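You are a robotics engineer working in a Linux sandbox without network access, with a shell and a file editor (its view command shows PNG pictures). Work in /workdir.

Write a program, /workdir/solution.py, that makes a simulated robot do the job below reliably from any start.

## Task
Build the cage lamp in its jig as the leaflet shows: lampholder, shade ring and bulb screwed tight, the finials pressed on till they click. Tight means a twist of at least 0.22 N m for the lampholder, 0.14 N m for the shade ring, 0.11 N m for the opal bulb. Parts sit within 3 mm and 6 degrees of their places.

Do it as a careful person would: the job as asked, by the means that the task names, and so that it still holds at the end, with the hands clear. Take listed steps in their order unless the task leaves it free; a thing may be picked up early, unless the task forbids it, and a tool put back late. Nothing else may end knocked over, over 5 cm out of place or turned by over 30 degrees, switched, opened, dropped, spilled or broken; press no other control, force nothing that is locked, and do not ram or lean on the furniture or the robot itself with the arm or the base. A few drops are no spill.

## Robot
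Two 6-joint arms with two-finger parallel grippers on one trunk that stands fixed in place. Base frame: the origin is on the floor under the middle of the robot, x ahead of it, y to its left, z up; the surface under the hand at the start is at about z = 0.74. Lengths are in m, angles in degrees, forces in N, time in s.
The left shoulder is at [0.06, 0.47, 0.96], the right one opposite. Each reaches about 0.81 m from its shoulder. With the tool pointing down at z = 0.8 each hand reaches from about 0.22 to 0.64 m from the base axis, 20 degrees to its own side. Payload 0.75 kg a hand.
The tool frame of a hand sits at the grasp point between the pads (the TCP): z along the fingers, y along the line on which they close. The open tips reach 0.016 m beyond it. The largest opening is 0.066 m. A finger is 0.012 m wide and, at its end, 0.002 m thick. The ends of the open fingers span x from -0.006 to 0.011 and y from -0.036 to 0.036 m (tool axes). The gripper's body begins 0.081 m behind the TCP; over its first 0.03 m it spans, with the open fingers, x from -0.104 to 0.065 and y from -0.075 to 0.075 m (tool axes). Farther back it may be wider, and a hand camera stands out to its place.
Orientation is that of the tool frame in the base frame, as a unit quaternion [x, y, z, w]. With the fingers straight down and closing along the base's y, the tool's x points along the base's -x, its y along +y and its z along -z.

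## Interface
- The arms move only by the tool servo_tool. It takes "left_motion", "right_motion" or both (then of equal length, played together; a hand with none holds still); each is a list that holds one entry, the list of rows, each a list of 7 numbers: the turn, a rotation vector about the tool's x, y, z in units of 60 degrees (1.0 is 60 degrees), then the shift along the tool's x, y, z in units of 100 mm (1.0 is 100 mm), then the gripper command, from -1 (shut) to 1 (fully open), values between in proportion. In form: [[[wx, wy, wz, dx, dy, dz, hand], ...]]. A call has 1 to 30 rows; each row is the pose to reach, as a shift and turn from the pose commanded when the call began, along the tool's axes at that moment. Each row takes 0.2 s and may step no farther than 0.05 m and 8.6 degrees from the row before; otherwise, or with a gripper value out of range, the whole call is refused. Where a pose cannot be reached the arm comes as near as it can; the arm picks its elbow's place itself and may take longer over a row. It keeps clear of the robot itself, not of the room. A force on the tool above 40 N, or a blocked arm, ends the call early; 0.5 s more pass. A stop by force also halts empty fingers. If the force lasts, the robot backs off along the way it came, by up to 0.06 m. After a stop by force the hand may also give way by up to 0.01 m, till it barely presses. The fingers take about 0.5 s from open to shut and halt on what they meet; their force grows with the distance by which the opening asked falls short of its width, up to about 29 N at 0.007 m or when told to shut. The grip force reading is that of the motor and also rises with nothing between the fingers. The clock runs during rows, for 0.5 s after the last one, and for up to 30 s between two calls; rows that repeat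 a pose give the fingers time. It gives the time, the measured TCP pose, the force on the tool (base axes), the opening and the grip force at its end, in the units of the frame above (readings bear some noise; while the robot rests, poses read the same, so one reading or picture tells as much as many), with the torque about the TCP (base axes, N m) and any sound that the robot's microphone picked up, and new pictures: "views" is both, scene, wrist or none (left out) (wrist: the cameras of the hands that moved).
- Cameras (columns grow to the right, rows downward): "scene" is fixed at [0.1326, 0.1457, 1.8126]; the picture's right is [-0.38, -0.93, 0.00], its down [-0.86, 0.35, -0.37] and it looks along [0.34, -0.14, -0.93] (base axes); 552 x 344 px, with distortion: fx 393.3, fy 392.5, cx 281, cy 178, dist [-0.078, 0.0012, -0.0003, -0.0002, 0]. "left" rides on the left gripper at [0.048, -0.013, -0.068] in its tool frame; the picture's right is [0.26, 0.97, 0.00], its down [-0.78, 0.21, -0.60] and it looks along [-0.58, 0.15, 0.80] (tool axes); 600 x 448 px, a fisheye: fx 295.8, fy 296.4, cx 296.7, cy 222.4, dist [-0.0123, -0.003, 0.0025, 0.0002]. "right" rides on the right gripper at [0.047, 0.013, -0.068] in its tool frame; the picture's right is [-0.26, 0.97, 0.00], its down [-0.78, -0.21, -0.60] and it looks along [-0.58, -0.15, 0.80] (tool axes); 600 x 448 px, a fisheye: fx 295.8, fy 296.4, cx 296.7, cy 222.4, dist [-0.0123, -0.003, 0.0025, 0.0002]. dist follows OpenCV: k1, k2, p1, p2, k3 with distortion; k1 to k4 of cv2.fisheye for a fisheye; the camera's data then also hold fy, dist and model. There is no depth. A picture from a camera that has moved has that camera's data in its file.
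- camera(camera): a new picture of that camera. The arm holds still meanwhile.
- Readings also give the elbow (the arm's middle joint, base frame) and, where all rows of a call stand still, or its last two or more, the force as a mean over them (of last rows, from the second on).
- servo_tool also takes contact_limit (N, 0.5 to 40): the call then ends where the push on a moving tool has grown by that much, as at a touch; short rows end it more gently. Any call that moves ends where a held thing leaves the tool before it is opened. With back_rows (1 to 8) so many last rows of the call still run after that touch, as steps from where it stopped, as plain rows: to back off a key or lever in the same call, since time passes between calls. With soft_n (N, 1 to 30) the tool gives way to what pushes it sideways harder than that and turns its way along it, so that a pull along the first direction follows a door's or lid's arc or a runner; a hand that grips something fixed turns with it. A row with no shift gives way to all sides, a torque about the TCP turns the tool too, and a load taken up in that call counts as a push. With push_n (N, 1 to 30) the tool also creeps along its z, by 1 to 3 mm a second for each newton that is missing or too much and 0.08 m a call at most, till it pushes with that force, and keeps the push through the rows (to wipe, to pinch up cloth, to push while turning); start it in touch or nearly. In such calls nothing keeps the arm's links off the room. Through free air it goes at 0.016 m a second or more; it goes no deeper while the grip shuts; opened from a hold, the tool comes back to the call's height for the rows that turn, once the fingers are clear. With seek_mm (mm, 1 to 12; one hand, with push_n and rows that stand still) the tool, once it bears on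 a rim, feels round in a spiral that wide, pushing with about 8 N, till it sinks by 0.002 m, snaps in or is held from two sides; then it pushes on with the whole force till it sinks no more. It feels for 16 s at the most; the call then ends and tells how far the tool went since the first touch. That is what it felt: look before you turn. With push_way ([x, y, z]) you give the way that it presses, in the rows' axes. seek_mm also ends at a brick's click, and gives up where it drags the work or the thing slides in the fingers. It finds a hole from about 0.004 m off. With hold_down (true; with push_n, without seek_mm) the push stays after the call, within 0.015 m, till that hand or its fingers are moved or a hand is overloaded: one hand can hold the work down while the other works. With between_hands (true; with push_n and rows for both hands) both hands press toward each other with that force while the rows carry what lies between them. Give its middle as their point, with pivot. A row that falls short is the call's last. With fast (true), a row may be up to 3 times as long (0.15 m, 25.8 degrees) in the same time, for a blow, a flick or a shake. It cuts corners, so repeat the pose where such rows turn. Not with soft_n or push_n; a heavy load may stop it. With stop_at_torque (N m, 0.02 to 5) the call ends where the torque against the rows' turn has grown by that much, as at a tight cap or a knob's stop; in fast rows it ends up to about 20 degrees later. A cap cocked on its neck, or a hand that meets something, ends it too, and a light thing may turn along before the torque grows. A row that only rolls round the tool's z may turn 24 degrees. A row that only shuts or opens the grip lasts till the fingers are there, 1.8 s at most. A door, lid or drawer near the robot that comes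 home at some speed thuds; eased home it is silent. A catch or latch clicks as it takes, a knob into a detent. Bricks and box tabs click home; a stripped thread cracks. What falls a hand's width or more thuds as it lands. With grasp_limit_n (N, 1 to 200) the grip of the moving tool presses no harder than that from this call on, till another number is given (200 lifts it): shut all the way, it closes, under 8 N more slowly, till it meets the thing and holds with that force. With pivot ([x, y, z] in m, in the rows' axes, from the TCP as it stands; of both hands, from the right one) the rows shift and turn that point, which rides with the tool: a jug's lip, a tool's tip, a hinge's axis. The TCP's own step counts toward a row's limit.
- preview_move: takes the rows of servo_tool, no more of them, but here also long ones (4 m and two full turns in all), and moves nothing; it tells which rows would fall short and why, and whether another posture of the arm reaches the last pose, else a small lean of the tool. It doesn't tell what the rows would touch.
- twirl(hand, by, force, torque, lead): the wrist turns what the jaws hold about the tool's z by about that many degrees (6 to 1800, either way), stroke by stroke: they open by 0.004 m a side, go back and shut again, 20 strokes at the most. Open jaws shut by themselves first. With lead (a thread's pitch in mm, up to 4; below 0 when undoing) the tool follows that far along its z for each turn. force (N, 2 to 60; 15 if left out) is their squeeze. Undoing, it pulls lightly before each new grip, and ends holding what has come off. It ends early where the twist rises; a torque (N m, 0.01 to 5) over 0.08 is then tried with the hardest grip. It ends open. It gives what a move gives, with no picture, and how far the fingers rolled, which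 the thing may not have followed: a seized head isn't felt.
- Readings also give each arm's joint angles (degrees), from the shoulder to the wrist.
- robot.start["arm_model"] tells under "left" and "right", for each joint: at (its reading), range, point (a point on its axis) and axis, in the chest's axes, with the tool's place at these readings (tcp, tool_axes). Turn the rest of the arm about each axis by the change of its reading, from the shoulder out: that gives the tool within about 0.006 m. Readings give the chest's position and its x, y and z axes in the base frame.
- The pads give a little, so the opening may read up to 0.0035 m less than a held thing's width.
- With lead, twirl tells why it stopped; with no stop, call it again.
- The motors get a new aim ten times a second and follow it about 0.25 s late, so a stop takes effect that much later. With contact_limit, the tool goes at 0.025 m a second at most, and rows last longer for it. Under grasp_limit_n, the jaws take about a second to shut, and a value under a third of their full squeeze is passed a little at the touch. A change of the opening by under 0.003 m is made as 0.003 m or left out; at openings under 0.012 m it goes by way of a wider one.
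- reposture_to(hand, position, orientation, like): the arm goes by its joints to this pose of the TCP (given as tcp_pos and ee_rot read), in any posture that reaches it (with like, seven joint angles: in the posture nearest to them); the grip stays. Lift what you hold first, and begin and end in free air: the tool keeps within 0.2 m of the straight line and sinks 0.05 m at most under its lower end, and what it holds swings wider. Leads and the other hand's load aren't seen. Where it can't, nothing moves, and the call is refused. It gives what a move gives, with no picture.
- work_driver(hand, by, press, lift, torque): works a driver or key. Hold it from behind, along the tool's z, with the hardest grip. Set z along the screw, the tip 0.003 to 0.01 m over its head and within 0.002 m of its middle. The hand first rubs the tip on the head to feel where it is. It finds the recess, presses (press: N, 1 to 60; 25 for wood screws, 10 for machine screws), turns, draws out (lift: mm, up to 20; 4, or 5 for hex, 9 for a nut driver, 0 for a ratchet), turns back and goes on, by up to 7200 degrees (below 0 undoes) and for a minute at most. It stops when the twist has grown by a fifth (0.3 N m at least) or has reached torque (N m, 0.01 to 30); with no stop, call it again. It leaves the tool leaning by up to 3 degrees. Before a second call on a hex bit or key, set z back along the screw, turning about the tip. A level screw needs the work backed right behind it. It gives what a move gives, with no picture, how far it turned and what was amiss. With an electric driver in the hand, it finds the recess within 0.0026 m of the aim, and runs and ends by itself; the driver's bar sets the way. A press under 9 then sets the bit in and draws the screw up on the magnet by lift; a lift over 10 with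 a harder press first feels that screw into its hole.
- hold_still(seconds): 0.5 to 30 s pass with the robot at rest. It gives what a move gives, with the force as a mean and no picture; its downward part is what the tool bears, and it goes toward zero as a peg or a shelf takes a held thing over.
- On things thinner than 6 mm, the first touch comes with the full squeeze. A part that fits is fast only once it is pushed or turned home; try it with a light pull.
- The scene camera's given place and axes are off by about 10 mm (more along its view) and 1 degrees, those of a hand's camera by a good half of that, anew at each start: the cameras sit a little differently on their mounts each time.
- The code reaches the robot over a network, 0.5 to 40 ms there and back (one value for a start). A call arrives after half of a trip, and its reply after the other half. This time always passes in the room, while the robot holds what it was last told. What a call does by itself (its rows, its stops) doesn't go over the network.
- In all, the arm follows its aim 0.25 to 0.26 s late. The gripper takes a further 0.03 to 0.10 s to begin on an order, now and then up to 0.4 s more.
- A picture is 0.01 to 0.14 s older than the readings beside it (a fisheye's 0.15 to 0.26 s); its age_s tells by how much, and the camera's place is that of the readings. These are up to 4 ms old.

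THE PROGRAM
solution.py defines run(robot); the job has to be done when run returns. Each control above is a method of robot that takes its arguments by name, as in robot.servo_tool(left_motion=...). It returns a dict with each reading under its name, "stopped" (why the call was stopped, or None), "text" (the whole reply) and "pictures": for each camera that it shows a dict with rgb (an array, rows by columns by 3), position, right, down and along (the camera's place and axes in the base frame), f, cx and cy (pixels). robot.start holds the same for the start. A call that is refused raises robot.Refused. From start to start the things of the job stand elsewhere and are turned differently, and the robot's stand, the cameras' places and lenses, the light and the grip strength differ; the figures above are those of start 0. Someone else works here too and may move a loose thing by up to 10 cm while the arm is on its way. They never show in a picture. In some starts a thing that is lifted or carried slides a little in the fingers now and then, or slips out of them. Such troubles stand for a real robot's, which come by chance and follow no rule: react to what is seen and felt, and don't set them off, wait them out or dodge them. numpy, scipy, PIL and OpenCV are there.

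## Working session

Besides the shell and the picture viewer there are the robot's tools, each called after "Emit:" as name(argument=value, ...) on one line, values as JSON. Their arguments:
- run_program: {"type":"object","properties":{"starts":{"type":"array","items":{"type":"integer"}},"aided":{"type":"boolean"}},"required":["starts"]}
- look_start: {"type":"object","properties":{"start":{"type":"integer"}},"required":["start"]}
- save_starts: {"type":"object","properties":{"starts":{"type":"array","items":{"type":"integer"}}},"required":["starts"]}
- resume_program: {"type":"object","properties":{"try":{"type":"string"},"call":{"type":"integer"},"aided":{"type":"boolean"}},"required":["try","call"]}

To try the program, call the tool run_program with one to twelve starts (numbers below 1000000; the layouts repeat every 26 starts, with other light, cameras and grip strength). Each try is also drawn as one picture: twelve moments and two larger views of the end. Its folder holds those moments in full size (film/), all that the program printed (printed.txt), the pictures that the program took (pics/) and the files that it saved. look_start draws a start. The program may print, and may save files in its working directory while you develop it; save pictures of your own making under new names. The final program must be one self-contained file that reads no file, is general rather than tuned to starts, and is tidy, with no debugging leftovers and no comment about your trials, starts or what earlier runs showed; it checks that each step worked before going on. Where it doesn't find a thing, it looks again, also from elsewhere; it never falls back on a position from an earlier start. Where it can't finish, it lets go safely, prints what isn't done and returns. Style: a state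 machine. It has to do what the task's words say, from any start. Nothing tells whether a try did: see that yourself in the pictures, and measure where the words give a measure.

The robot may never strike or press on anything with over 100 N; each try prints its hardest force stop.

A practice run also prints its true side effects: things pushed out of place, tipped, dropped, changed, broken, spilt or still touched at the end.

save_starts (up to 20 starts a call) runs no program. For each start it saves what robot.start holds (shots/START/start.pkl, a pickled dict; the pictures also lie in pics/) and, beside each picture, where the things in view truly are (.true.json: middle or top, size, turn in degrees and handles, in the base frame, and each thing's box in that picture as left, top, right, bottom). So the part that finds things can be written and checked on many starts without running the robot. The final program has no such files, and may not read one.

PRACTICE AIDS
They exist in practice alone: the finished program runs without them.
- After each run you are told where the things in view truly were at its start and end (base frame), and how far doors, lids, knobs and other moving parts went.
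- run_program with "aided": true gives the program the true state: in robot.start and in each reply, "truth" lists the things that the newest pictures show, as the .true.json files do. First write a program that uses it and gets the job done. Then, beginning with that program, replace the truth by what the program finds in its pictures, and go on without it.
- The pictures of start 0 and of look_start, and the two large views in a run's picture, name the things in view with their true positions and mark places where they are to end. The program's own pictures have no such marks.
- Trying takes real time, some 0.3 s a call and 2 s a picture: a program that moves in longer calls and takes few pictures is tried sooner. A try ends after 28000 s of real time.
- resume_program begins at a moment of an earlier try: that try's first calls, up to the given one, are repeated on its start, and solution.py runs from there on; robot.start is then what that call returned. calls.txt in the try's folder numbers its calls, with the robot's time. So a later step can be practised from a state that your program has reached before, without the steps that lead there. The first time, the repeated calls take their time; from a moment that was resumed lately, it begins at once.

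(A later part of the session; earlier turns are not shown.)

```bash
cd /workdir; ls; cat v/df1.txt 2>/dev/null | tail -20; ps aux | grep python | head; wc -l src/*
```

```text
__pycache__
ba.py
ba2.py
cal0.pkl
cfg.json
cl.sh
crop.py
dev.py
exp
free.pkl
geo.py
ins.py
kfit.py
lg.sh
m.pkl
mk.sh
mkdev.sh
mock.py
mont.py
pics
probe.pkl
rep.py
runs
shapes_try.py
shots
showfit.py
solution.py
solution_020.py
src
src_019
src_020
src_ctx10a
src_ctx10b
src_ctx6
src_ctx8
src_ctx9
start0
sub.py
t.py
tab.py
tt.py
tune.py
v
x.pkl
x0.pkl
cordgrip 0_1_0:2.0>9.7t/2s 0_1_1:2.1>13.7t/3s 0_1_2:2.8>14.4t/3s 0_1_3:2.3>10.0t/1s 1_1_0:2.1>10.5t/1s 1_1_1:inf(free 2.2) 1_1_2:inf(free inf) 1_1_3:2.0>9.1t/1s 50_1_0:2.0>FAIL/8s 50_1_1:2.1>8.0t/2s 50_1_2:5.7>20.4t/5s 50_1_3:2.0>8.4t/2s 7_1_0:inf(free 2.0) 7_1_1:2.1>12.7t/3s 7_1_2:2.7>8.6t/2s 7_1_3:2.0>13.0t/3s 8_1_0:inf(free 3.2) 8_1_1:2.1>11.8t/2s 8_1_2:inf(free 2.9) 8_1_3:2.6>9.0t/2s
sleeve 0_1_0:3.0>10.0t/3s 1_1_0:inf(free 0.0) 50_1_0:inf(free 0.0) 50_1_2:2.4>9.2t/3s 7_1_0:0.1>9.0t/2s 7_1_1:2.6>6.3t/2s 7_1_2:0.5>9.2t/2s 8_1_1:2.0>8.6t/3s 8_1_2:inf(free 0.0) 8_1_3:inf(free 0.0)
agent    16267  0.0  0.0   4320  2676 ?        S    10:42   0:00 grep python
   163 src/a_head.py
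   227 src/b_views.py
   172 src/c_shapes.py
   192 src/d_vision.py
   218 src/e_arm.py
   175 src/f_plan.py
   110 src/g_parts.py
   111 src/h_find.py
   354 src/i_carry.py
   273 src/j_cell.py
   314 src/k_job.py
  2309 total
```

```bash
cd /workdir; cat src/a_head.py src/e_arm.py
```

```text
"""Builds the cage lamp in its jig, as a state machine for the two-armed robot."""
from collections import Counter, namedtuple
from contextlib import suppress
from copy import copy
from functools import cache, cached_property
from itertools import product

import cv2
import numpy as np
from scipy.spatial import cKDTree
from scipy.spatial.distance import cdist
from scipy.spatial.transform import Rotation

TABLE = 0.74
UP = np.array([0.0, 0.0, 1.0])
SIDES = {"left": -1.0, "right": 1.0}
CHANCE = np.random.default_rng(0)
rad = np.radians
norm = np.linalg.norm


class Setback(Exception):
    """A step did not come out as it should."""


class Stopped(Setback):
    """A move ended before its last row."""


class Lost(Setback):
    """A part is not where it was thought to be."""


# ---------------------------------------------------------------- geometry

def unit(v):
    return v / np.maximum(norm(v, axis=-1, keepdims=True), 1e-12)


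def wrap(angle, period=2 * np.pi):
    return (angle + period / 2) % period - period / 2


def rot(axis, angle):
    """Rotation matrices about the x (0), y (1) or z (2) axis, for one angle or many."""
    angle = np.asarray(angle, float)
    i, j = (axis + 1) % 3, (axis + 2) % 3
    m = np.zeros(angle.shape + (3, 3))
    m[..., axis, axis] = 1
    m[..., i, i] = m[..., j, j] = np.cos(angle)
    m[..., j, i] = np.sin(angle)
    m[..., i, j] = -m[..., j, i]
    return m


def turn(rotvec):
    return Rotation.from_rotvec(rotvec).as_matrix()


def rotvec(matrix):
    return Rotation.from_matrix(matrix).as_rotvec()


def pose(place=(0, 0, 0), axes=np.eye(3)):
    """The matrices of one pose or many."""
    t = np.zeros(np.broadcast_shapes(np.shape(place)[:-1], axes.shape[:-2]) + (4, 4))
    t[..., :3, :3], t[..., :3, 3], t[..., 3, 3] = axes, place, 1
    return t


def inverse(t):
    return pose(-t[:3, :3].T @ t[:3, 3], t[:3, :3].T)


def apply(t, points):
    return np.asarray(points, float) @ t[:3, :3].T + t[:3, 3]


def shifted(t, by):
    return pose(t[..., :3, 3] + by, t[..., :3, :3])


def raised(t, height):
    return shifted(t, UP * height)


def backed(t, by):
    return shifted(t, -by * t[..., :3, 2])


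def turned(t, vector, about):
    """The pose t after a turn by a rotation vector about a point."""
    r = turn(vector)
    return pose(about + r @ (t[:3, 3] - about), r @ t[:3, :3])


def between(a, b, share):
    return pose(a[:3, 3] + share * (b[:3, 3] - a[:3, 3]),
                turn(share * rotvec(b[:3, :3] @ a[:3, :3].T)) @ a[:3, :3])


def apart(a, b):
    """Distance and angle between two poses."""
    return norm(a[:3, 3] - b[:3, 3]), norm(rotvec(a[:3, :3] @ b[:3, :3].T))


def heading(v):
    return np.arctan2(v[1], v[0])


def polar(radius, angle, z=0.0):
    radius, angle, z = np.broadcast_arrays(radius, angle, z)
    return np.stack([radius * np.cos(angle), radius * np.sin(angle), z], -1)


def tool_axes(yaw, lean=0.0, roll=0.0):
    """Fingers down and leaning toward yaw, the way that the hand's camera faces."""
    return rot(2, yaw) @ rot(1, -lean) @ np.diag([-1.0, 1.0, -1.0]) @ rot(2, roll)


# -------------------------------------------------------------- kinematics

UPPER_ARM = np.array([0.05955, 0.0, 0.3])
FOREARM = 0.3
HAND = 0.2


def shoulder(side):
    return np.array([0.06, -0.47 * SIDES[side], 0.96])


def chain(side, q):
    """Elbow, wrist, TCP and tool axes for joint angles q (one set or many)."""
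    s, q = SIDES[side], np.asarray(q)
    r = rot(2, s * q[..., 0]) @ rot(1, q[..., 1])
    elbow = shoulder(side) + r @ UPPER_ARM
    r = r @ rot(1, q[..., 2])
    wrist = elbow + FOREARM * r[..., 2]
    r = r @ rot(2, s * q[..., 3]) @ rot(1, q[..., 4]) @ rot(2, s * q[..., 5])
    return elbow, wrist, wrist + HAND * r[..., 2], r


def forward(side, q):
    return pose(*chain(side, q)[2:])


def backward(side, t):
    """Joint angles for tool poses t, elbow up and wrist bent down; NaN beyond reach."""
    s = SIDES[side]
    w = t[..., :3, 3] - HAND * t[..., :3, 2] - shoulder(side)
    upper, crank = norm(UPPER_ARM), np.arctan2(UPPER_ARM[0], UPPER_ARM[2])
    cos = ((w * w).sum(-1) - upper ** 2 - FOREARM ** 2) / (2 * upper * FOREARM)
    bend = np.arccos(np.where(np.abs(cos) <= 1, cos, np.nan))
    swing = np.arctan2(w[..., 1], w[..., 0])
    rise = (np.arctan2(np.hypot(w[..., 0], w[..., 1]), w[..., 2])
            - np.arctan2(FOREARM * np.sin(bend), upper + FOREARM * cos))
    m = np.swapaxes(rot(2, swing) @ rot(1, rise + bend), -1, -2) @ t[..., :3, :3]
    return np.stack([s * swing, rise - crank, bend + crank,
                     s * np.arctan2(m[..., 1, 2], m[..., 0, 2]),
                     np.arccos(np.clip(m[..., 2, 2], -1, 1)),
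                     s * np.arctan2(m[..., 2, 1], -m[..., 2, 0])], -1)


# -------------------------------------------------------------------- arms

LOWEST, HIGHEST = rad([-150, -95, 30, -165, 9, -168]), rad([150, 69.6, 165, 165, 117, 168])
LEVERS = np.array([0.6, 0.6, 0.45, 0.15, 0.25, 0.12])
OPEN, STAND_OFF = 0.066, 0.05


def jacobian(side, q):
    """How the TCP's shift and turn follow from the joints."""
    place, axes = chain(side, q + 1e-6 * np.vstack([np.zeros(6), np.eye(6)]))[2:]
    return np.hstack([place[1:] - place[0], rotvec(axes[1:] @ axes[0].T)]).T / 1e-6


def travel(a, b):
    return norm((a - b) * LEVERS, axis=-1)


def opening_for(width):
    return OPEN if width > 0.045 else width + 0.018


class Arm:
    """Moves one arm. Each joint sticks until its aim leads it by the edge of a friction band,
    so aims are set ahead by that edge while it moves and in the band's middle at rest."""

    STIFFNESS = np.array([43.0, 220.0, 227.0, 60.0, 37.0, 10.0])
    BAND = rad([0.16, 0.72, 0.38, 0.22, 0.25, 0.2])
    ASTRAY = rad([1.3, 2.3, 1.6, 2, 2, 2])

    def __init__(self, cell, side):
        self.cell, self.side = cell, side
        self.linkage = Linkage(side)
        self.middle = rad([0, -1.05, -0.42, 0, 0, 0])
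        self.opening, self.load, self.grip, self.held = OPEN, None, None, None
        self.q = self.aim = self.width = self.force = self.torque = None
        self.troubles = []

    @property
    def tool(self):
        return self.linkage.tool(self.q)

    @property
    def other(self):
        return next(arm for arm in self.cell.arms if arm is not self)

    @property
    def emptied(self):
        """Whether the load has slipped out of the fingers."""
        return bool(self.load) and self.width < 0.001

    def spheres(self, q=None, opening=None, loaded=True):
        """The arm, its hand and its load as spheres, in one posture or many."""
        q, link = self.q if q is None else q, self.linkage
        hand = hand_balls(max(self.opening, self.width) if opening is None else opening)
        if self.load and loaded:
            hand = np.vstack([hand, placed(self.grip, self.load.shape.coarse)])
        elbow, wrist, tcp, axes = chain(self.side, q + link.errors[:6])
        shares = np.linspace(0, 1, 8)[:, None]
        centres = np.concatenate([shoulder(self.side) + shares[3:] * (elbow - shoulder(self.side))[..., None, :],
                                  elbow[..., None, :] + shares * (wrist - elbow)[..., None, :],
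                                  tcp[..., None, :] + hand[:, :3] @ np.swapaxes(axes, -1, -2)], -2)
        radii = np.r_[np.full(13, 0.045), hand[:, 3]]
        return np.concatenate([apply(link.foot(), centres), np.broadcast_to(radii[:, None], centres.shape[:-1] + (1,))], -1)

    def strain(self, q):
        """How awkward postures are: infinite out of range, and higher near those that have led to trouble."""
        excess = np.stack([(q[..., 1] - rad(60)) / rad(8), (rad(60) - q[..., 2]) / rad(22), (rad(35) - q[..., 4]) / rad(20)])
        cost = ((np.maximum(excess, 0) ** 2).sum(0) + (q[..., 3] / rad(110)) ** 2 + (q[..., 5] / rad(150)) ** 4
                + sum(1.5 * np.exp(-(travel(q, trouble) / 0.08) ** 2) for trouble in self.troubles))
        return np.where(((q > LOWEST) & (q < HIGHEST)).all(-1), cost, np.inf)

    def joints(self, tools):
        path = self.linkage.joints(np.array(tools))
        if not np.isfinite(path).all():
            raise Setback(f"the {self.side} arm cannot reach a pose")
        return path

    def before(self, tools, share=1.0):
        """Poses in front of grips: drawn back along the fingers, or partly upward where that would straighten the wrist."""
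        straight = (self.linkage.joints(backed(tools, STAND_OFF))[..., 4] < rad(16)) & (np.abs(tools[..., 2, 1]) < 0.2)
        return np.where(straight[..., None, None], raised(backed(tools, 0.015 * share), 0.04 * share), backed(tools, STAND_OFF * share))

    def read(self, reply):
        self.q = backward(self.side, told_pose(reply, self.side))
        self.width = reply[self.side + "_width"]
        self.force, self.torque = (np.array(reply[self.side + key]) for key in ("_ft_force", "_torque"))
        if self.load:
            self.load.place = self.tool @ self.grip

    def led(self, q, steps=0.0):
        """The aims for postures that are reached by the given steps of the joints."""
        burden = rad([0, 0.8, 0, 0, 0, 0]) * np.clip(np.sin(q[..., 1:2]) - 0.33, -0.3, None)
        return q + self.middle - burden + (self.BAND + burden) * np.clip(steps / rad(0.01), -1, 1)

    def take_aim(self):
        """Puts the commanded pose, which no reading tells, at a known place."""
        self.aim = self.led(np.clip(self.q, LOWEST, HIGHEST))
        t = forward(self.side, self.aim)
        with suppress(self.cell.robot.Refused):
            self.cell.call("reposture_to", hand=self.side, position=t[:3, 3].tolist(),
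                           orientation=Rotation.from_matrix(t[:3, :3]).as_quat().tolist(),
                           like=np.insert(np.degrees(self.aim), 2, 0).tolist())

    def halt(self, reason):
        self.take_aim()
        raise Stopped(f"the {self.side} arm {reason}")

    def play(self, aims, **options):
        """Runs through joint aims, one a row."""
        steps = []
        for before, aim in zip([self.aim] + list(aims), aims):
            far, wide = apart(forward(self.side, before), forward(self.side, aim))
            count = int(max(far / 0.047, wide / rad(8.2))) + 1
            steps += list(np.linspace(before, aim, count + 1)[1:])
        for part in np.array_split(np.array(steps), -(-len(steps) // 30)):
            origin = inverse(forward(self.side, self.aim))
            moves = [origin @ forward(self.side, aim) for aim in part]
            rows = [np.r_[rotvec(t[:3, :3]) / rad(60), t[:3, 3] / 0.1, 2 * self.opening / OPEN - 1].tolist() for t in moves]
            reply = self.cell.call("servo_tool", **{self.side + "_motion": [rows]}, **options)
            self.aim = part[-1]
            if self.emptied:
                self.halt(f"lost the {self.load.name}")
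            if reply["stopped"]:
                self.halt(reply["stopped"])
            if "out of reach" in reply["text"]:
                self.troubles.append(self.q)
                self.halt("fell short of a pose")

    def aims_along(self, path, pace):
        """Aims that lead the arm along a path of joint angles at up to pace metres a row."""
        length = np.r_[0, np.cumsum(norm(np.diff(path, axis=0) * [0.55, 0.55, 0.4, 0.25, 0.3, 0.25], axis=1))]
        shares = np.linspace(0, 1, int(1.2 * length[-1] / pace) + 2)
        shares -= 0.5 * np.sin(2 * np.pi * shares) / (2 * np.pi)
        points = np.array([np.interp(shares * length[-1], length, column) for column in np.transpose(path)]).T
        aims = list(self.led(points[1:], np.diff(points, axis=0)))
        return aims + aims[-1:] * 2

    def follow(self, path, pace):
        self.play(self.aims_along(np.vstack([self.q, path]), pace) + [self.led(path[-1])])

    def slide(self, target, pace=0.015):
        """Moves the tool in a straight line. Joints that are nearly right already are left at rest."""
        far, wide = apart(self.tool, target)
        shares = np.linspace(0, 1, int(far / 0.01 + wide / 0.1) + 2)[1:]
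        path = self.joints([between(self.tool, target, share) for share in shares])
        self.follow(np.where(np.abs(path - self.q).max(0) * LEVERS < 0.0008, self.q, path), pace)

    def arrive(self, goal):
        """Checks a move through free air, and shifts the bands' middles by a part of what it fell short."""
        if (np.abs(goal - self.q) > self.ASTRAY).any():
            self.halt("did not get to its goal")
        self.middle = self.middle + np.clip(goal - self.q, -self.BAND, self.BAND) * [0.05, 0.3, 0.2, 0.05, 0.1, 0.05]

    def settle(self, target, point, beside, above):
        """Moves the tool to a pose through free air, until a point that rides with it is that near to its place."""
        for _ in range(4):
            off = apply(self.tool @ inverse(target), point) - point
            if norm(off[:2]) < beside and abs(off[2]) < above and apart(self.tool, target)[1] < rad(1):
                break
            self.slide(target)
            self.arrive(self.joints(target))

    def move_fingers(self, opening):
        self.opening = opening
        for _ in range(2):
            with suppress(Stopped):
                return self.play([self.aim], grasp_limit_n=200)

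    def take(self, thing, grip):
        self.load, self.grip, self.held = thing, grip, self.width
        thing.place = self.tool @ grip

    def slack(self):
        """The ways that the load may have swung or slid between the pads."""
        axes, angles = self.tool[:3, :3], {"hoop": (3, 2, 1.5), "bulb": (3, 3.5, 3)}.get(self.load.name, (1.2, 3.5, 1.5))
        return np.hstack([swings(self.load, self.tool[:3, 3], axes, angles),
                          np.vstack([axes * (0.002, 0.0015, 0.002), np.zeros((3, 3))])])

    def let_go(self, width):
        """Opens the fingers from a thing of that width and draws them back."""
        self.load = None
        self.move_fingers(opening_for(width))
        self.slide(self.before(self.tool), 0.02)

    def push(self, force):
        """How far the aims have to lie beyond a posture for the tool to bear down with a force."""
        return -force * jacobian(self.side, self.q)[2] / self.STIFFNESS

    def bear(self, tools, force, **options):
        """Leads the tool through poses, one a row, while it bears down with a force."""
        path = self.joints(tools)
        self.play(self.led(path, np.diff(np.vstack([self.q, path]), axis=0)) + self.push(force), **options)

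    def press(self, tool, point, force, wiggle):
        """Bears down with a force beyond the shoulder's friction, wiggles by some degrees about a point, and eases off."""
        circle = [turned(tool, polar(rad(wiggle), angle), point) for angle in np.linspace(0, 7, 4 + 2 * wiggle)]
        shares = np.r_[0.3, 0.6, 0.8, np.ones(len(circle)), 0.6, 0.3, 0][:, None]
        self.play(self.led(self.joints([tool] * 3 + circle + [tool] * 3), shares * np.eye(6)[1]) + shares * self.push(force))

    def stab(self, tool, point, way, tilt):
        """Lifts the load off a rim, tips it about a point of it so that its edge toward way dips, sets it
        down a little short, pushes it on along way and rights it."""
        tipped = turned(tool, tilt * np.cross(UP, way), point)
        off = self.joints(raised(self.tool, 0.003 + max((tipped - self.tool)[2, 3], 0)))
        path = self.joints([shifted(t, height * UP + slide * way) for t, height, slide in (
            (tipped, 0.004, -0.0015), (tipped, -0.0015, -0.0015), (tipped, -0.005, 0.001), (tool, -0.006, 0))])
        self.play(self.aims_along([self.q, off, path[0]], 0.007) + self.aims_along(path, 0.004) + [self.led(path[-1])])

    def rock(self, tool, point, way, stroke, tilt):
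        """Tips the load about a point so that its edge toward way dips, draws it along way from
        stroke[0] to stroke[1] until that edge meets a wall, and rights it there."""
        def at(slide, share, height=0.0):
            return shifted(turned(tool, share * tilt * np.cross(UP, way), point), slide * way + height * UP)

        self.slide(at(stroke[0], 1, 0.003), 0.01)
        self.bear([at(stroke[0], 1, 0.001), at(stroke[0], 1)] + [at(slide, 1) for slide in np.linspace(*stroke, 7)]
                  + [at(stroke[1], share) for share in (0.7, 0.4, 0.1, -0.2, -0.2)]
                  + [at(stroke[1] * share, 0, -0.001) for share in (0.6, 0.3, 0)], 3.5)
```

```bash
cd /workdir; cat src/f_plan.py src/g_parts.py src/h_find.py
```

```text
# ---------------------------------------------------------------- planning

class Obstacles:
    """A floor, the robot's slab and a set of spheres, to keep other spheres away from."""

    SIGHT = 0.035

    def __init__(self, spheres, floor=TABLE):
        self.floor = floor
        sizes = BEAD * 1.5 ** np.ceil(np.log(np.maximum(spheres[:, 3] / BEAD, 1)) / np.log(1.5) - 0.2)
        self.groups = [(cKDTree(spheres[sizes == size, :3], leafsize=32, balanced_tree=False),
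                        spheres[sizes == size, 3].max()) for size in np.unique(sizes)]

    def gaps(self, spheres, headroom=1.0):
        """The room around each sphere; of its height over the floor only one part in headroom counts."""
        centres, radii = spheres[..., :3], spheres[..., 3]
        gaps = np.minimum((centres[..., 2] - self.floor - radii) / headroom, self.SIGHT)
        gaps = np.minimum(gaps, norm(np.maximum(centres[..., ::2] - SLAB, 0), axis=-1) - radii)
        for tree, size in self.groups:
            reach = radii + size + self.SIGHT
            near = ((centres > tree.mins - reach[..., None]) & (centres < tree.maxes + reach[..., None])).all(-1)
            for batch in (near & (radii < 0.01), near & (radii >= 0.01)):
                if batch.any():
                    found = tree.query(centres[batch], eps=0.05, distance_upper_bound=reach[batch].max())[0]
                    gaps[batch] = np.minimum(gaps[batch], found - size - radii[batch])
        return gaps

    def crowding(self, spheres):
        """A cost for each set of a hand's spheres: infinite if any of them has too little room."""
        radii = spheres[..., 3]
        room = self.gaps(spheres) - 0.0005 - 0.3 * np.minimum(radii, 0.025)
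        cost = 2 * (np.clip(1 - room / np.minimum(0.02, 2 * radii), 0, 1) ** 2 * np.where(radii > 0.005, 1, 0.4)).max(-1)
        return np.where(room.min(-1) > 0, cost, np.inf)


def clearance(one, other):
    """The least gap between two sets of spheres."""
    return (cdist(one[:, :3], other[:, :3]) - one[:, 3:] - other[:, 3]).min()


def shortest(lengths):
    """The shortest way from node 0 to node 1."""
    total, after = lengths[:, 1].copy(), np.ones(len(lengths), int)
    total[1] = 0
    for _ in range(5):
        ways = lengths + total
        better = ways.min(1) < total
        total, after = np.where(better, ways.min(1), total), np.where(better, ways.argmin(1), after)
    path = [0]
    while path[-1] != 1:
        path.append(after[path[-1]])
    return path


def route(arm, goal, obstacles, margin=0.022):
    """A short path of postures to the goal that keeps a margin, less so next to its ends."""
    def gaps(postures):
        return obstacles.gaps(arm.spheres(postures), headroom=3)

    def clear(a, b):
        path = np.linspace(a, b, int(travel(a, b) / 0.012) + 3)[1:-1]
        for part in (path[2::5], np.delete(path, np.s_[2::5], 0)):
            need = np.minimum((spare + 4 * margin * travel(part[:, None], ends)[..., None]).min(1), margin)
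            if (gaps(part) < need).any():
                return False
        return True

    ends = np.array([arm.q, goal])
    spare = gaps(ends) - 0.002
    if clear(*ends):
        return ends[1:]
    tools = [arm.linkage.tool(q) for q in ends]
    for count in (30, 200):
        stops = [raised(backed(t, back), height) for t in tools
                 for height, back in ((0.04, 0), (0.09, 0), (0.16, 0), (0.24, 0), (0, 0.06), (0.06, 0.06), (0.12, 0.12))]
        stops += [shifted(t, by) for t in tools for by in CHANCE.normal([0, 0, 0.06], 0.05, (count // 3, 3))]
        for share in CHANCE.uniform(-0.1, 1.1, count):
            t = shifted(between(*tools, share), CHANCE.normal([-0.04, 0, 0.1], 0.09))
            stops.append(turned(t, CHANCE.normal(0, 0.3, 3), t[:3, 3]))
        nodes = arm.linkage.joints(np.array(stops))
        mixes = nodes[CHANCE.integers(len(nodes), size=(2, count))]
        nodes = np.vstack([nodes, np.hstack([mixes[0, :, :3], ends[CHANCE.integers(2, size=count), 3:]]), mixes.mean(0)])
        nodes = nodes[np.isfinite(arm.strain(nodes))]
        nodes = np.vstack([ends, nodes[gaps(nodes).min(-1) > margin]])
        lengths, passed = travel(nodes[:, None], nodes) + 0.03, set()
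        for _ in range(2 * count + 40):
            path = shortest(lengths)
            for i, j in zip(path, path[1:]):
                if (i, j) not in passed and not clear(nodes[i], nodes[j]):
                    lengths[i, j] = lengths[j, i] = 1e3
                    lengths[[i, j]] += 0.02
                    break
                passed.add((i, j))
            else:
                return nodes[path[1:]]
    return None


def viewpoints(arm, points, obstacles, screens, far=0.15, dip=rad(28), beside=()):
    """Postures from which the arm's camera sees the points past the screens, best first and each
    with its cost. They look from other sides than the views beside."""
    count, centre = 2500, points.mean(0)
    lens = arm.linkage.lens()
    yaws, dips = CHANCE.uniform(-np.pi, np.pi, count), CHANCE.uniform(rad(8), rad(85), count)
    eyes = centre - far * CHANCE.uniform(1, 1.9, (count, 1)) * polar(np.cos(dips), yaws, -np.sin(dips))
    axes = tool_axes(yaws + CHANCE.normal(0, 0.25, count), np.pi / 2 - dips - CHANCE.uniform(0.1, 0.85, count))
    tools = np.concatenate([arm.tool[None], pose(eyes - axes @ lens[:3, 3], axes)])
    postures = np.vstack([arm.q, arm.linkage.joints(tools[1:])])
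    cameras = tools @ lens
    sight = centre - cameras[:, :3, 3]
    costs = (0.4 * arm.strain(postures) + 1.2 * np.abs(np.log(norm(sight, axis=1) / far)) + 0.8 * travel(postures, arm.q)
             + 1.5 * (np.arcsin(-unit(sight)[:, 2]) - dip) ** 2 + 2 * (1 - (unit(sight) * cameras[:, :3, 2]).sum(1)))
    for view in beside:
        alike = (unit(sight[:, :2]) @ unit((centre - view.eye)[:2])) ** 2
        costs += np.where((alike > 0.8) & (view.linkage is arm.linkage), np.inf, 1.2 * alike)
    costs[0] -= 0.3
    order = np.argsort(np.nan_to_num(costs, nan=np.inf))[:min(400, np.isfinite(costs).sum())]
    order = order[obstacles.gaps(arm.spheres(postures[order], OPEN), headroom=1.5).min(-1) > 0.02][:100]
    for k in order:
        rays = unit(apply(inverse(cameras[k]), points))
        lost = hidden(cameras[k, :3, 3], points, np.vstack([screens, placed(tools[k], fingers(OPEN))]), 0.008)
        costs[k] += 4 * (lost | (rays[:, 2] < 0.55) | (np.abs(rays[:, 1]) > 0.65)).mean()
    return [(costs[k], postures[k]) for k in sorted(order, key=costs.__getitem__)]


class Grips:
    """The ways to hold a kind of thing, as tool poses in its frame: a row for each style,
    and in it a copy for each turn that leaves the thing looking the same."""

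    PAD = 0.003
    ANGLES = rad(np.r_[np.arange(-180, 180, 12), np.outer((1, -1), (30, 40, 44, 52, 56)).ravel()])

    def __init__(self, shape, turns, pinches):
        own = cKDTree(shape.beads)
        styles = []
        for point, axis, width, depth, cost in pinches:
            across = unit(np.array(axis, float))
            down = unit(across * across[2] - UP)
            hand = hand_balls(opening_for(width / 1000))
            for angle in self.ANGLES if across[2] < 0.99 or turns == 1 else [0]:
                along = turn(across * angle) @ down
                axes = np.c_[np.cross(across, along), across, along]
                t = pose(np.array(point) / 1000 - axes @ [self.PAD, 0, depth / 1000], axes)
                way_in = np.vstack([placed(backed(t, back), hand) for back in np.linspace(0, STAND_OFF, 6)])
                shut = placed(t, fingers(width / 1000))
                if ((own.query(way_in[:, :3])[0] > BEAD + 1.15 * way_in[:, 3]).all()
                        and (own.query(shut[:, :3])[0] > 0.0005 + shut[:, 3]).all()):
                    styles.append((t, width / 1000, cost))
        poses, self.widths, self.costs = (np.array(column) for column in zip(*styles))
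        self.turns = pose(axes=rot(2, 2 * np.pi * np.arange(turns) / turns))
        self.poses = self.turns @ poses[:, None]

    def including(self, hold, width):
        """These grips and one more style."""
        more = copy(self)
        more.poses = np.concatenate([self.poses, [self.turns @ hold]])
        more.widths, more.costs = np.r_[self.widths, width], np.r_[self.costs, 0]
        return more

    def costs_at(self, arm, place, lift, obstacles):
        """What it costs the arm to take the thing from a place or to leave it there, with each grip,
        if the thing has to rise by lift to come free."""
        tools = place @ self.poses
        stages = [tools, arm.before(tools), raised(tools, lift), arm.before(tools, 0.5)]
        postures = arm.linkage.joints(np.array(stages))
        costs = arm.strain(postures).max(0) + self.costs[:, None] / 2
        costs[(np.ptp(postures, axis=0) > 1.5).any(-1)] = np.inf
        for width in np.unique(self.widths):
            crowding = np.zeros(costs.shape)
            for stage in postures:
                chosen = np.isfinite(costs + crowding) & (self.widths == width)[:, None]
                spheres = arm.spheres(stage[chosen], opening_for(width), loaded=False)
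                crowding[chosen] = np.maximum(crowding[chosen], obstacles.crowding(spheres))
            costs += crowding
        return costs
# ------------------------------------------------------------------- parts

MAKESHIFT = 4  # A pinch of this cost will do to pick a part up, but not to fit it.


def round_pinches(width, *levels, yaws=(0,)):
    """Pinches across a round thing; a level is a height, a depth in the fingers and a cost."""
    return [((0, 0, height), polar(1, rad(yaw)), width, depth, cost) for height, depth, cost in levels for yaw in yaws]


def end_pinch(length, radius, depth):
    """A pinch from end to end, at a radius from the axis."""
    return [((-radius, 0, length / 2), (0.001, 0, 1), length, depth, MAKESHIFT)]


def hoop_pinches(width, angle, *depths):
    """Radial pinches of the hoop at an angle from an eye; a depth in the fingers comes with its cost."""
    return [(polar(76.3, rad(angle), 2.5), polar(sign, rad(angle)), width, depth, cost) for sign in (1, -1) for depth, cost in depths]


def rib_pinches():
    """Pinches across a rib, the better the nearer to its foot; those with the very tips are for one that lies."""
    standing = [(1, 0.5, 5, 0), (2, 0.15, 5, 0.2), (2, 0.45, 5, 0.3), (2, 0.75, 5, 0.5), (3, 0.3, 5, 0.7), (3, 0.75, 5, 1), (4, 0.6, 5, 1.3)]
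    lying = [(piece, share, 14, MAKESHIFT + extra) for piece, share, extra in ((0, 0.7, 1.5), (1, 0.5, 0.5), (2, 0.2, 0), (2, 0.75, 0), (3, 0.5, 1))]
    pinches = []
    for piece, share, depth, cost in standing + lying:
        start, end = RIB_PATH[piece:piece + 2]
        for axis, width in ((np.cross(end - start, (0, 1, 0)), 5), (np.array([0, 1, 0]), 4))[:1 if depth > 10 else 2]:
            pinches += [(start + share * (end - start), sign * axis, width, depth, cost) for sign in (1, -1)]
    return pinches


# For each kind of part: how many turns about its axis leave it looking the same, and where it is pinched.
HOLDS = {
    "cord grip": (6, round_pinches(14, (52, 3, 0), (68, 3, 0.6), yaws=(30,))
                  + round_pinches(16, (45, 11.5, MAKESHIFT), (65, 12.5, MAKESHIFT + 0.5))),
    "collar": (24, round_pinches(54, (9, 10, 0), (11, 11, 0.3))),
    "hub": (6, round_pinches(29, (34, 10, 0), (36, 11, 0.5), yaws=(0, 15, 30, 45))),
    "lampholder": (24, round_pinches(38, (38, 4, 0), (28, 6, 0.2)) + end_pinch(56, 8, 4)),
    "sleeve": (24, round_pinches(44, (32, 4, 0)) + end_pinch(49, 20, 6)),
    "shade ring": (24, round_pinches(54, (7, 12, 0), (9, 12, 0.5))),
    "bulb": (24, round_pinches(51, (75, 2, 0)) + round_pinches(26, (13, 8, 1.5))
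             + [((0, 0, 76), (0.95, 0, slant), 51, 7, 1) for slant in (0.31, -0.31)]),
    "rib": (1, rib_pinches()),
    "hoop": (6, hoop_pinches(21, 0, (9, 0), (12, 1), (15, 2)) + hoop_pinches(9, 30, (15, MAKESHIFT))),
    "finial": (24, round_pinches(15, (9, 12.5, 0), (10, 12.5, 0.5)) + end_pinch(16, 0, 12.5)),
}
RIB_HOMES = [pose((0.0198, 0.165 + 0.05 * k, 0.026), rot(1, rad(2.85))) for k in range(6)]
GRIP_HOME, BULB_HOME = pose((0.105, -0.195, 0.004)), pose((0.105, -0.381, 0.004))
RAISED = [box(-60, 60, -60, 60, 0, 33), box(70, 140, -420, -160, 0, 26), box(-10, 50, 135, 445, 0, 26),
          box(-165, 35, -395, -305, 0, 14)]
NOTHING = np.zeros((0, 4))

# Shares of a thing's outline that the pictures must show: to look no further, to find it, and to find it again close by.
PLAIN_TO_SEE, SURE, LIKELY = 0.62, 0.5, 0.38


def resting(name, shift):
    """The freedom of a thing that lies loose."""
    if name in ("hoop", "rib", "cord grip", "bulb"):
        return freedom(shift, 2, 5, 0.001)
    return freedom(shift, spin=7)


def seated(thing):
    """The freedom of a part on its seat."""
    if thing.name == "rib":
        return np.hstack([swings(thing, thing.place[:3, 3], thing.place[:3, :3], (1, 1.5, 2.5)), freedom(0.0005, lift=0.001)])
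    return freedom(0.001, 1.5, 3, 0.002)


def symmetry(name):
    return HOLDS[name][0] if name in HOLDS else 1


@cache
def shape_of(name):
    return SHAPES[name]()


@cache
def grips_of(name):
    return Grips(shape_of(name), *HOLDS[name])


class Thing:
    def __init__(self, name, place=None):
        self.name, self.place = name, place
        self.round = symmetry(name) > 6
        self.seat = None

    @property
    def shape(self):
        return shape_of(self.name)

    @property
    def grips(self):
        return grips_of(self.name)

    @property
    def middle(self):
        return apply(self.place, self.shape.middle)

    def sit_on(self, seat):
        """Takes the thing as fitted. A rib leans outward as far as its slot lets it."""
        self.seat, self.place = seat, seat.place @ pose(axes=rot(1, rad(1.1) * (self.name == "rib")))

    def spheres(self, place=None):
        beads = apply(self.place if place is None else place, self.shape.beads)
        return np.c_[beads, np.full(len(beads), self.shape.bead)]
# ----------------------------------------------------------------- finding

BLACK = ((-1.05, 0.0, -0.07), (0.35, 0.1, 0.12))
BROWN = ((-0.82, 0.24, 0.12), (0.3, 0.08, 0.1))
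BRASS = ((-0.55, 0.22, 0.45), (0.5, 0.15, 0.15))
WHITE = ((0.25, -0.09, -0.16), (0.14, 0.1, 0.1))

# For each kind of thing: its colour with its spread, and the turns about x that it can rest in.
LOOKS = {
    "leaflet": (WHITE, (0,)), "cord grip": (BRASS, (0, 86)), "collar": (BLACK, (0,)), "hub": (BROWN, (0,)),
    "lampholder": (WHITE, (0, 90)), "sleeve": (BRASS, (0, 90)), "shade ring": (BLACK, (0,)),
    "bulb": (WHITE, (80,)), "rib": (BLACK, (90, -90)), "hoop": (BLACK, (0,)), "finial": (BRASS, (0, 90)),
}


def likeness(view, pixels, colour):
    return np.exp(-0.5 * (((sample(view.tint, pixels) - colour[0]) / colour[1]) ** 2).sum(-1))


def rests(name):
    """The poses in which a kind of thing can rest on the origin: upright, on its side, or both."""
    shape = shape_of(name)
    for tilt in LOOKS[name][1]:
        rest = pose(axes=rot(0, rad(tilt)))
        yield shifted(rest, -np.r_[apply(rest, shape.middle)[:2], apply(rest, shape.points)[:, 2].min()]) if tilt else rest


class Chart:
    """Maps of the table from above that show where several views see a colour at a height."""

    CELL = 0.003

    def __init__(self, views, low, high):
        self.views, self.maps = views, {}
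        self.flat = np.stack(np.meshgrid(*(np.arange(a, b, self.CELL) for a, b in zip(low, high)), indexing="ij"), -1)

    def map(self, colour, height):
        key = colour, round(height / 0.005)
        if key not in self.maps:
            points = np.dstack([self.flat, np.full(self.flat.shape[:2], TABLE + 0.005 * key[1])])
            total, count = np.zeros((2,) + points.shape[:2], np.float32)
            for view in self.views:
                near = norm(points - view.eye, axis=-1) < 0.6
                pixels = view.project(points[near])
                shown = view.shows(pixels)
                total[near] += shown * likeness(view, pixels, colour)
                count[near] += shown
            self.maps[key] = total / (count + 0.3)
        return self.maps[key]

    def spots(self, colour, beads, level, yaws, most, allowed):
        """The allowed places and yaws at which beads cover the colour best, each with its score."""
        height = min(beads[:, 2].max() * 0.7, 0.03)
        half = int(norm(beads[:, :2], axis=1).max() / self.CELL) + 6

        def footprint(points):
            cells = np.zeros((2 * half + 1,) * 2, np.float32)
            cells[tuple(np.rint(points[:, :2].T / self.CELL).astype(int) + half)] = 1
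            return cv2.morphologyEx(cells, cv2.MORPH_CLOSE, np.ones((5, 5)))

        scores = []
        for yaw in yaws:
            points = beads @ rot(2, yaw).T
            inner = footprint(points[points[:, 2] < 0.06])
            outer = cv2.dilate(inner, np.ones((9, 9))) * (1 - cv2.dilate(footprint(points), np.ones((3, 3))))
            kernel = inner / inner.sum() - 1.3 * outer / outer.sum()
            scores.append(cv2.filter2D(self.map(colour, level + height), -1, kernel, borderType=cv2.BORDER_CONSTANT))
        best, which = np.max(scores, 0), np.argmax(scores, 0)
        peaks = np.argwhere((best == cv2.dilate(best, np.ones((9, 9)))) & (best > 0.05))
        found = [(best[i, j], pose(np.r_[self.flat[i, j], TABLE + level], rot(2, yaws[which[i, j]]))) for i, j in peaks]
        return sorted((spot for spot in found if allowed(spot[1][:3, 3])), key=lambda spot: -spot[0])[:most]

    def guesses(self, name, levels, most, allowed):
        """Likely poses of a kind of thing that rests at an allowed place on one of the levels.
        They come in groups that differ by turns or slides that hardly show on the chart."""
        found = []
        for rest in rests(name):
            lying, beads = rest[2, 2] < 1, apply(rest, shape_of(name).beads)
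            yaws = rad(np.arange(0, 360, 15) if lying else np.arange(-21, 22, 3) if name == "leaflet" else [0])
            turns = rad(np.arange(0, 360, 20 if name == "finial" else 180) if lying else [0, 15, 30, 45] if symmetry(name) == 6 else [0])
            slides = np.outer(np.arange(-0.24, 0.25, 0.04) if name == "leaflet" else [0], (0, 1, 0))
            spots = [spot for level in levels for spot in self.spots(LOOKS[name][0], beads, level, yaws, most, allowed)]
            found += [place @ pose(slides, rot(2, turns)) @ rest for _, place in sorted(spots, key=lambda spot: -spot[0])[:most]]
        return found

    def jig_guesses(self):
        """Likely poses of the jig, from the row of rib feet beside it."""
        feet = np.vstack([np.r_[home[:2, 3], 0.04] + ring(0.003, 0, 8) for home in RIB_HOMES])
        return [place for _, place in self.spots(BLACK, feet, 0, rad(np.arange(-9, 10, 1.5)), 5, any)]


def best_views(views, point, most=5):
    seeing = [view for view in views if view.shows(view.project(point[None]))[0]]
    return sorted(seeing, key=lambda view: norm(view.eye - point))[:most]


def likeliest(found):
    return max(found, key=lambda pair: pair[0])


def try_guess(name, guess, ways, views, spheres, drift=0.0006):
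    """How well a thing near a guessed pose agrees with the views, and the pose that agrees best."""
    thing = Thing(name, guess)
    views = best_views(views, thing.middle)
    if not views:
        return 0.0, guess
    fit = Fit([Guess([thing], ways)], views, lambda _: spheres, drift)
    support, place = fit.support[thing], fit.places[thing]
    if name == "finial":  # So small an outline fits many a speck.
        support *= min(1, np.mean([likeness(view, view.project(apply(place, thing.shape.beads)), BRASS) for view in views]) / 0.45)
    return support, place
```

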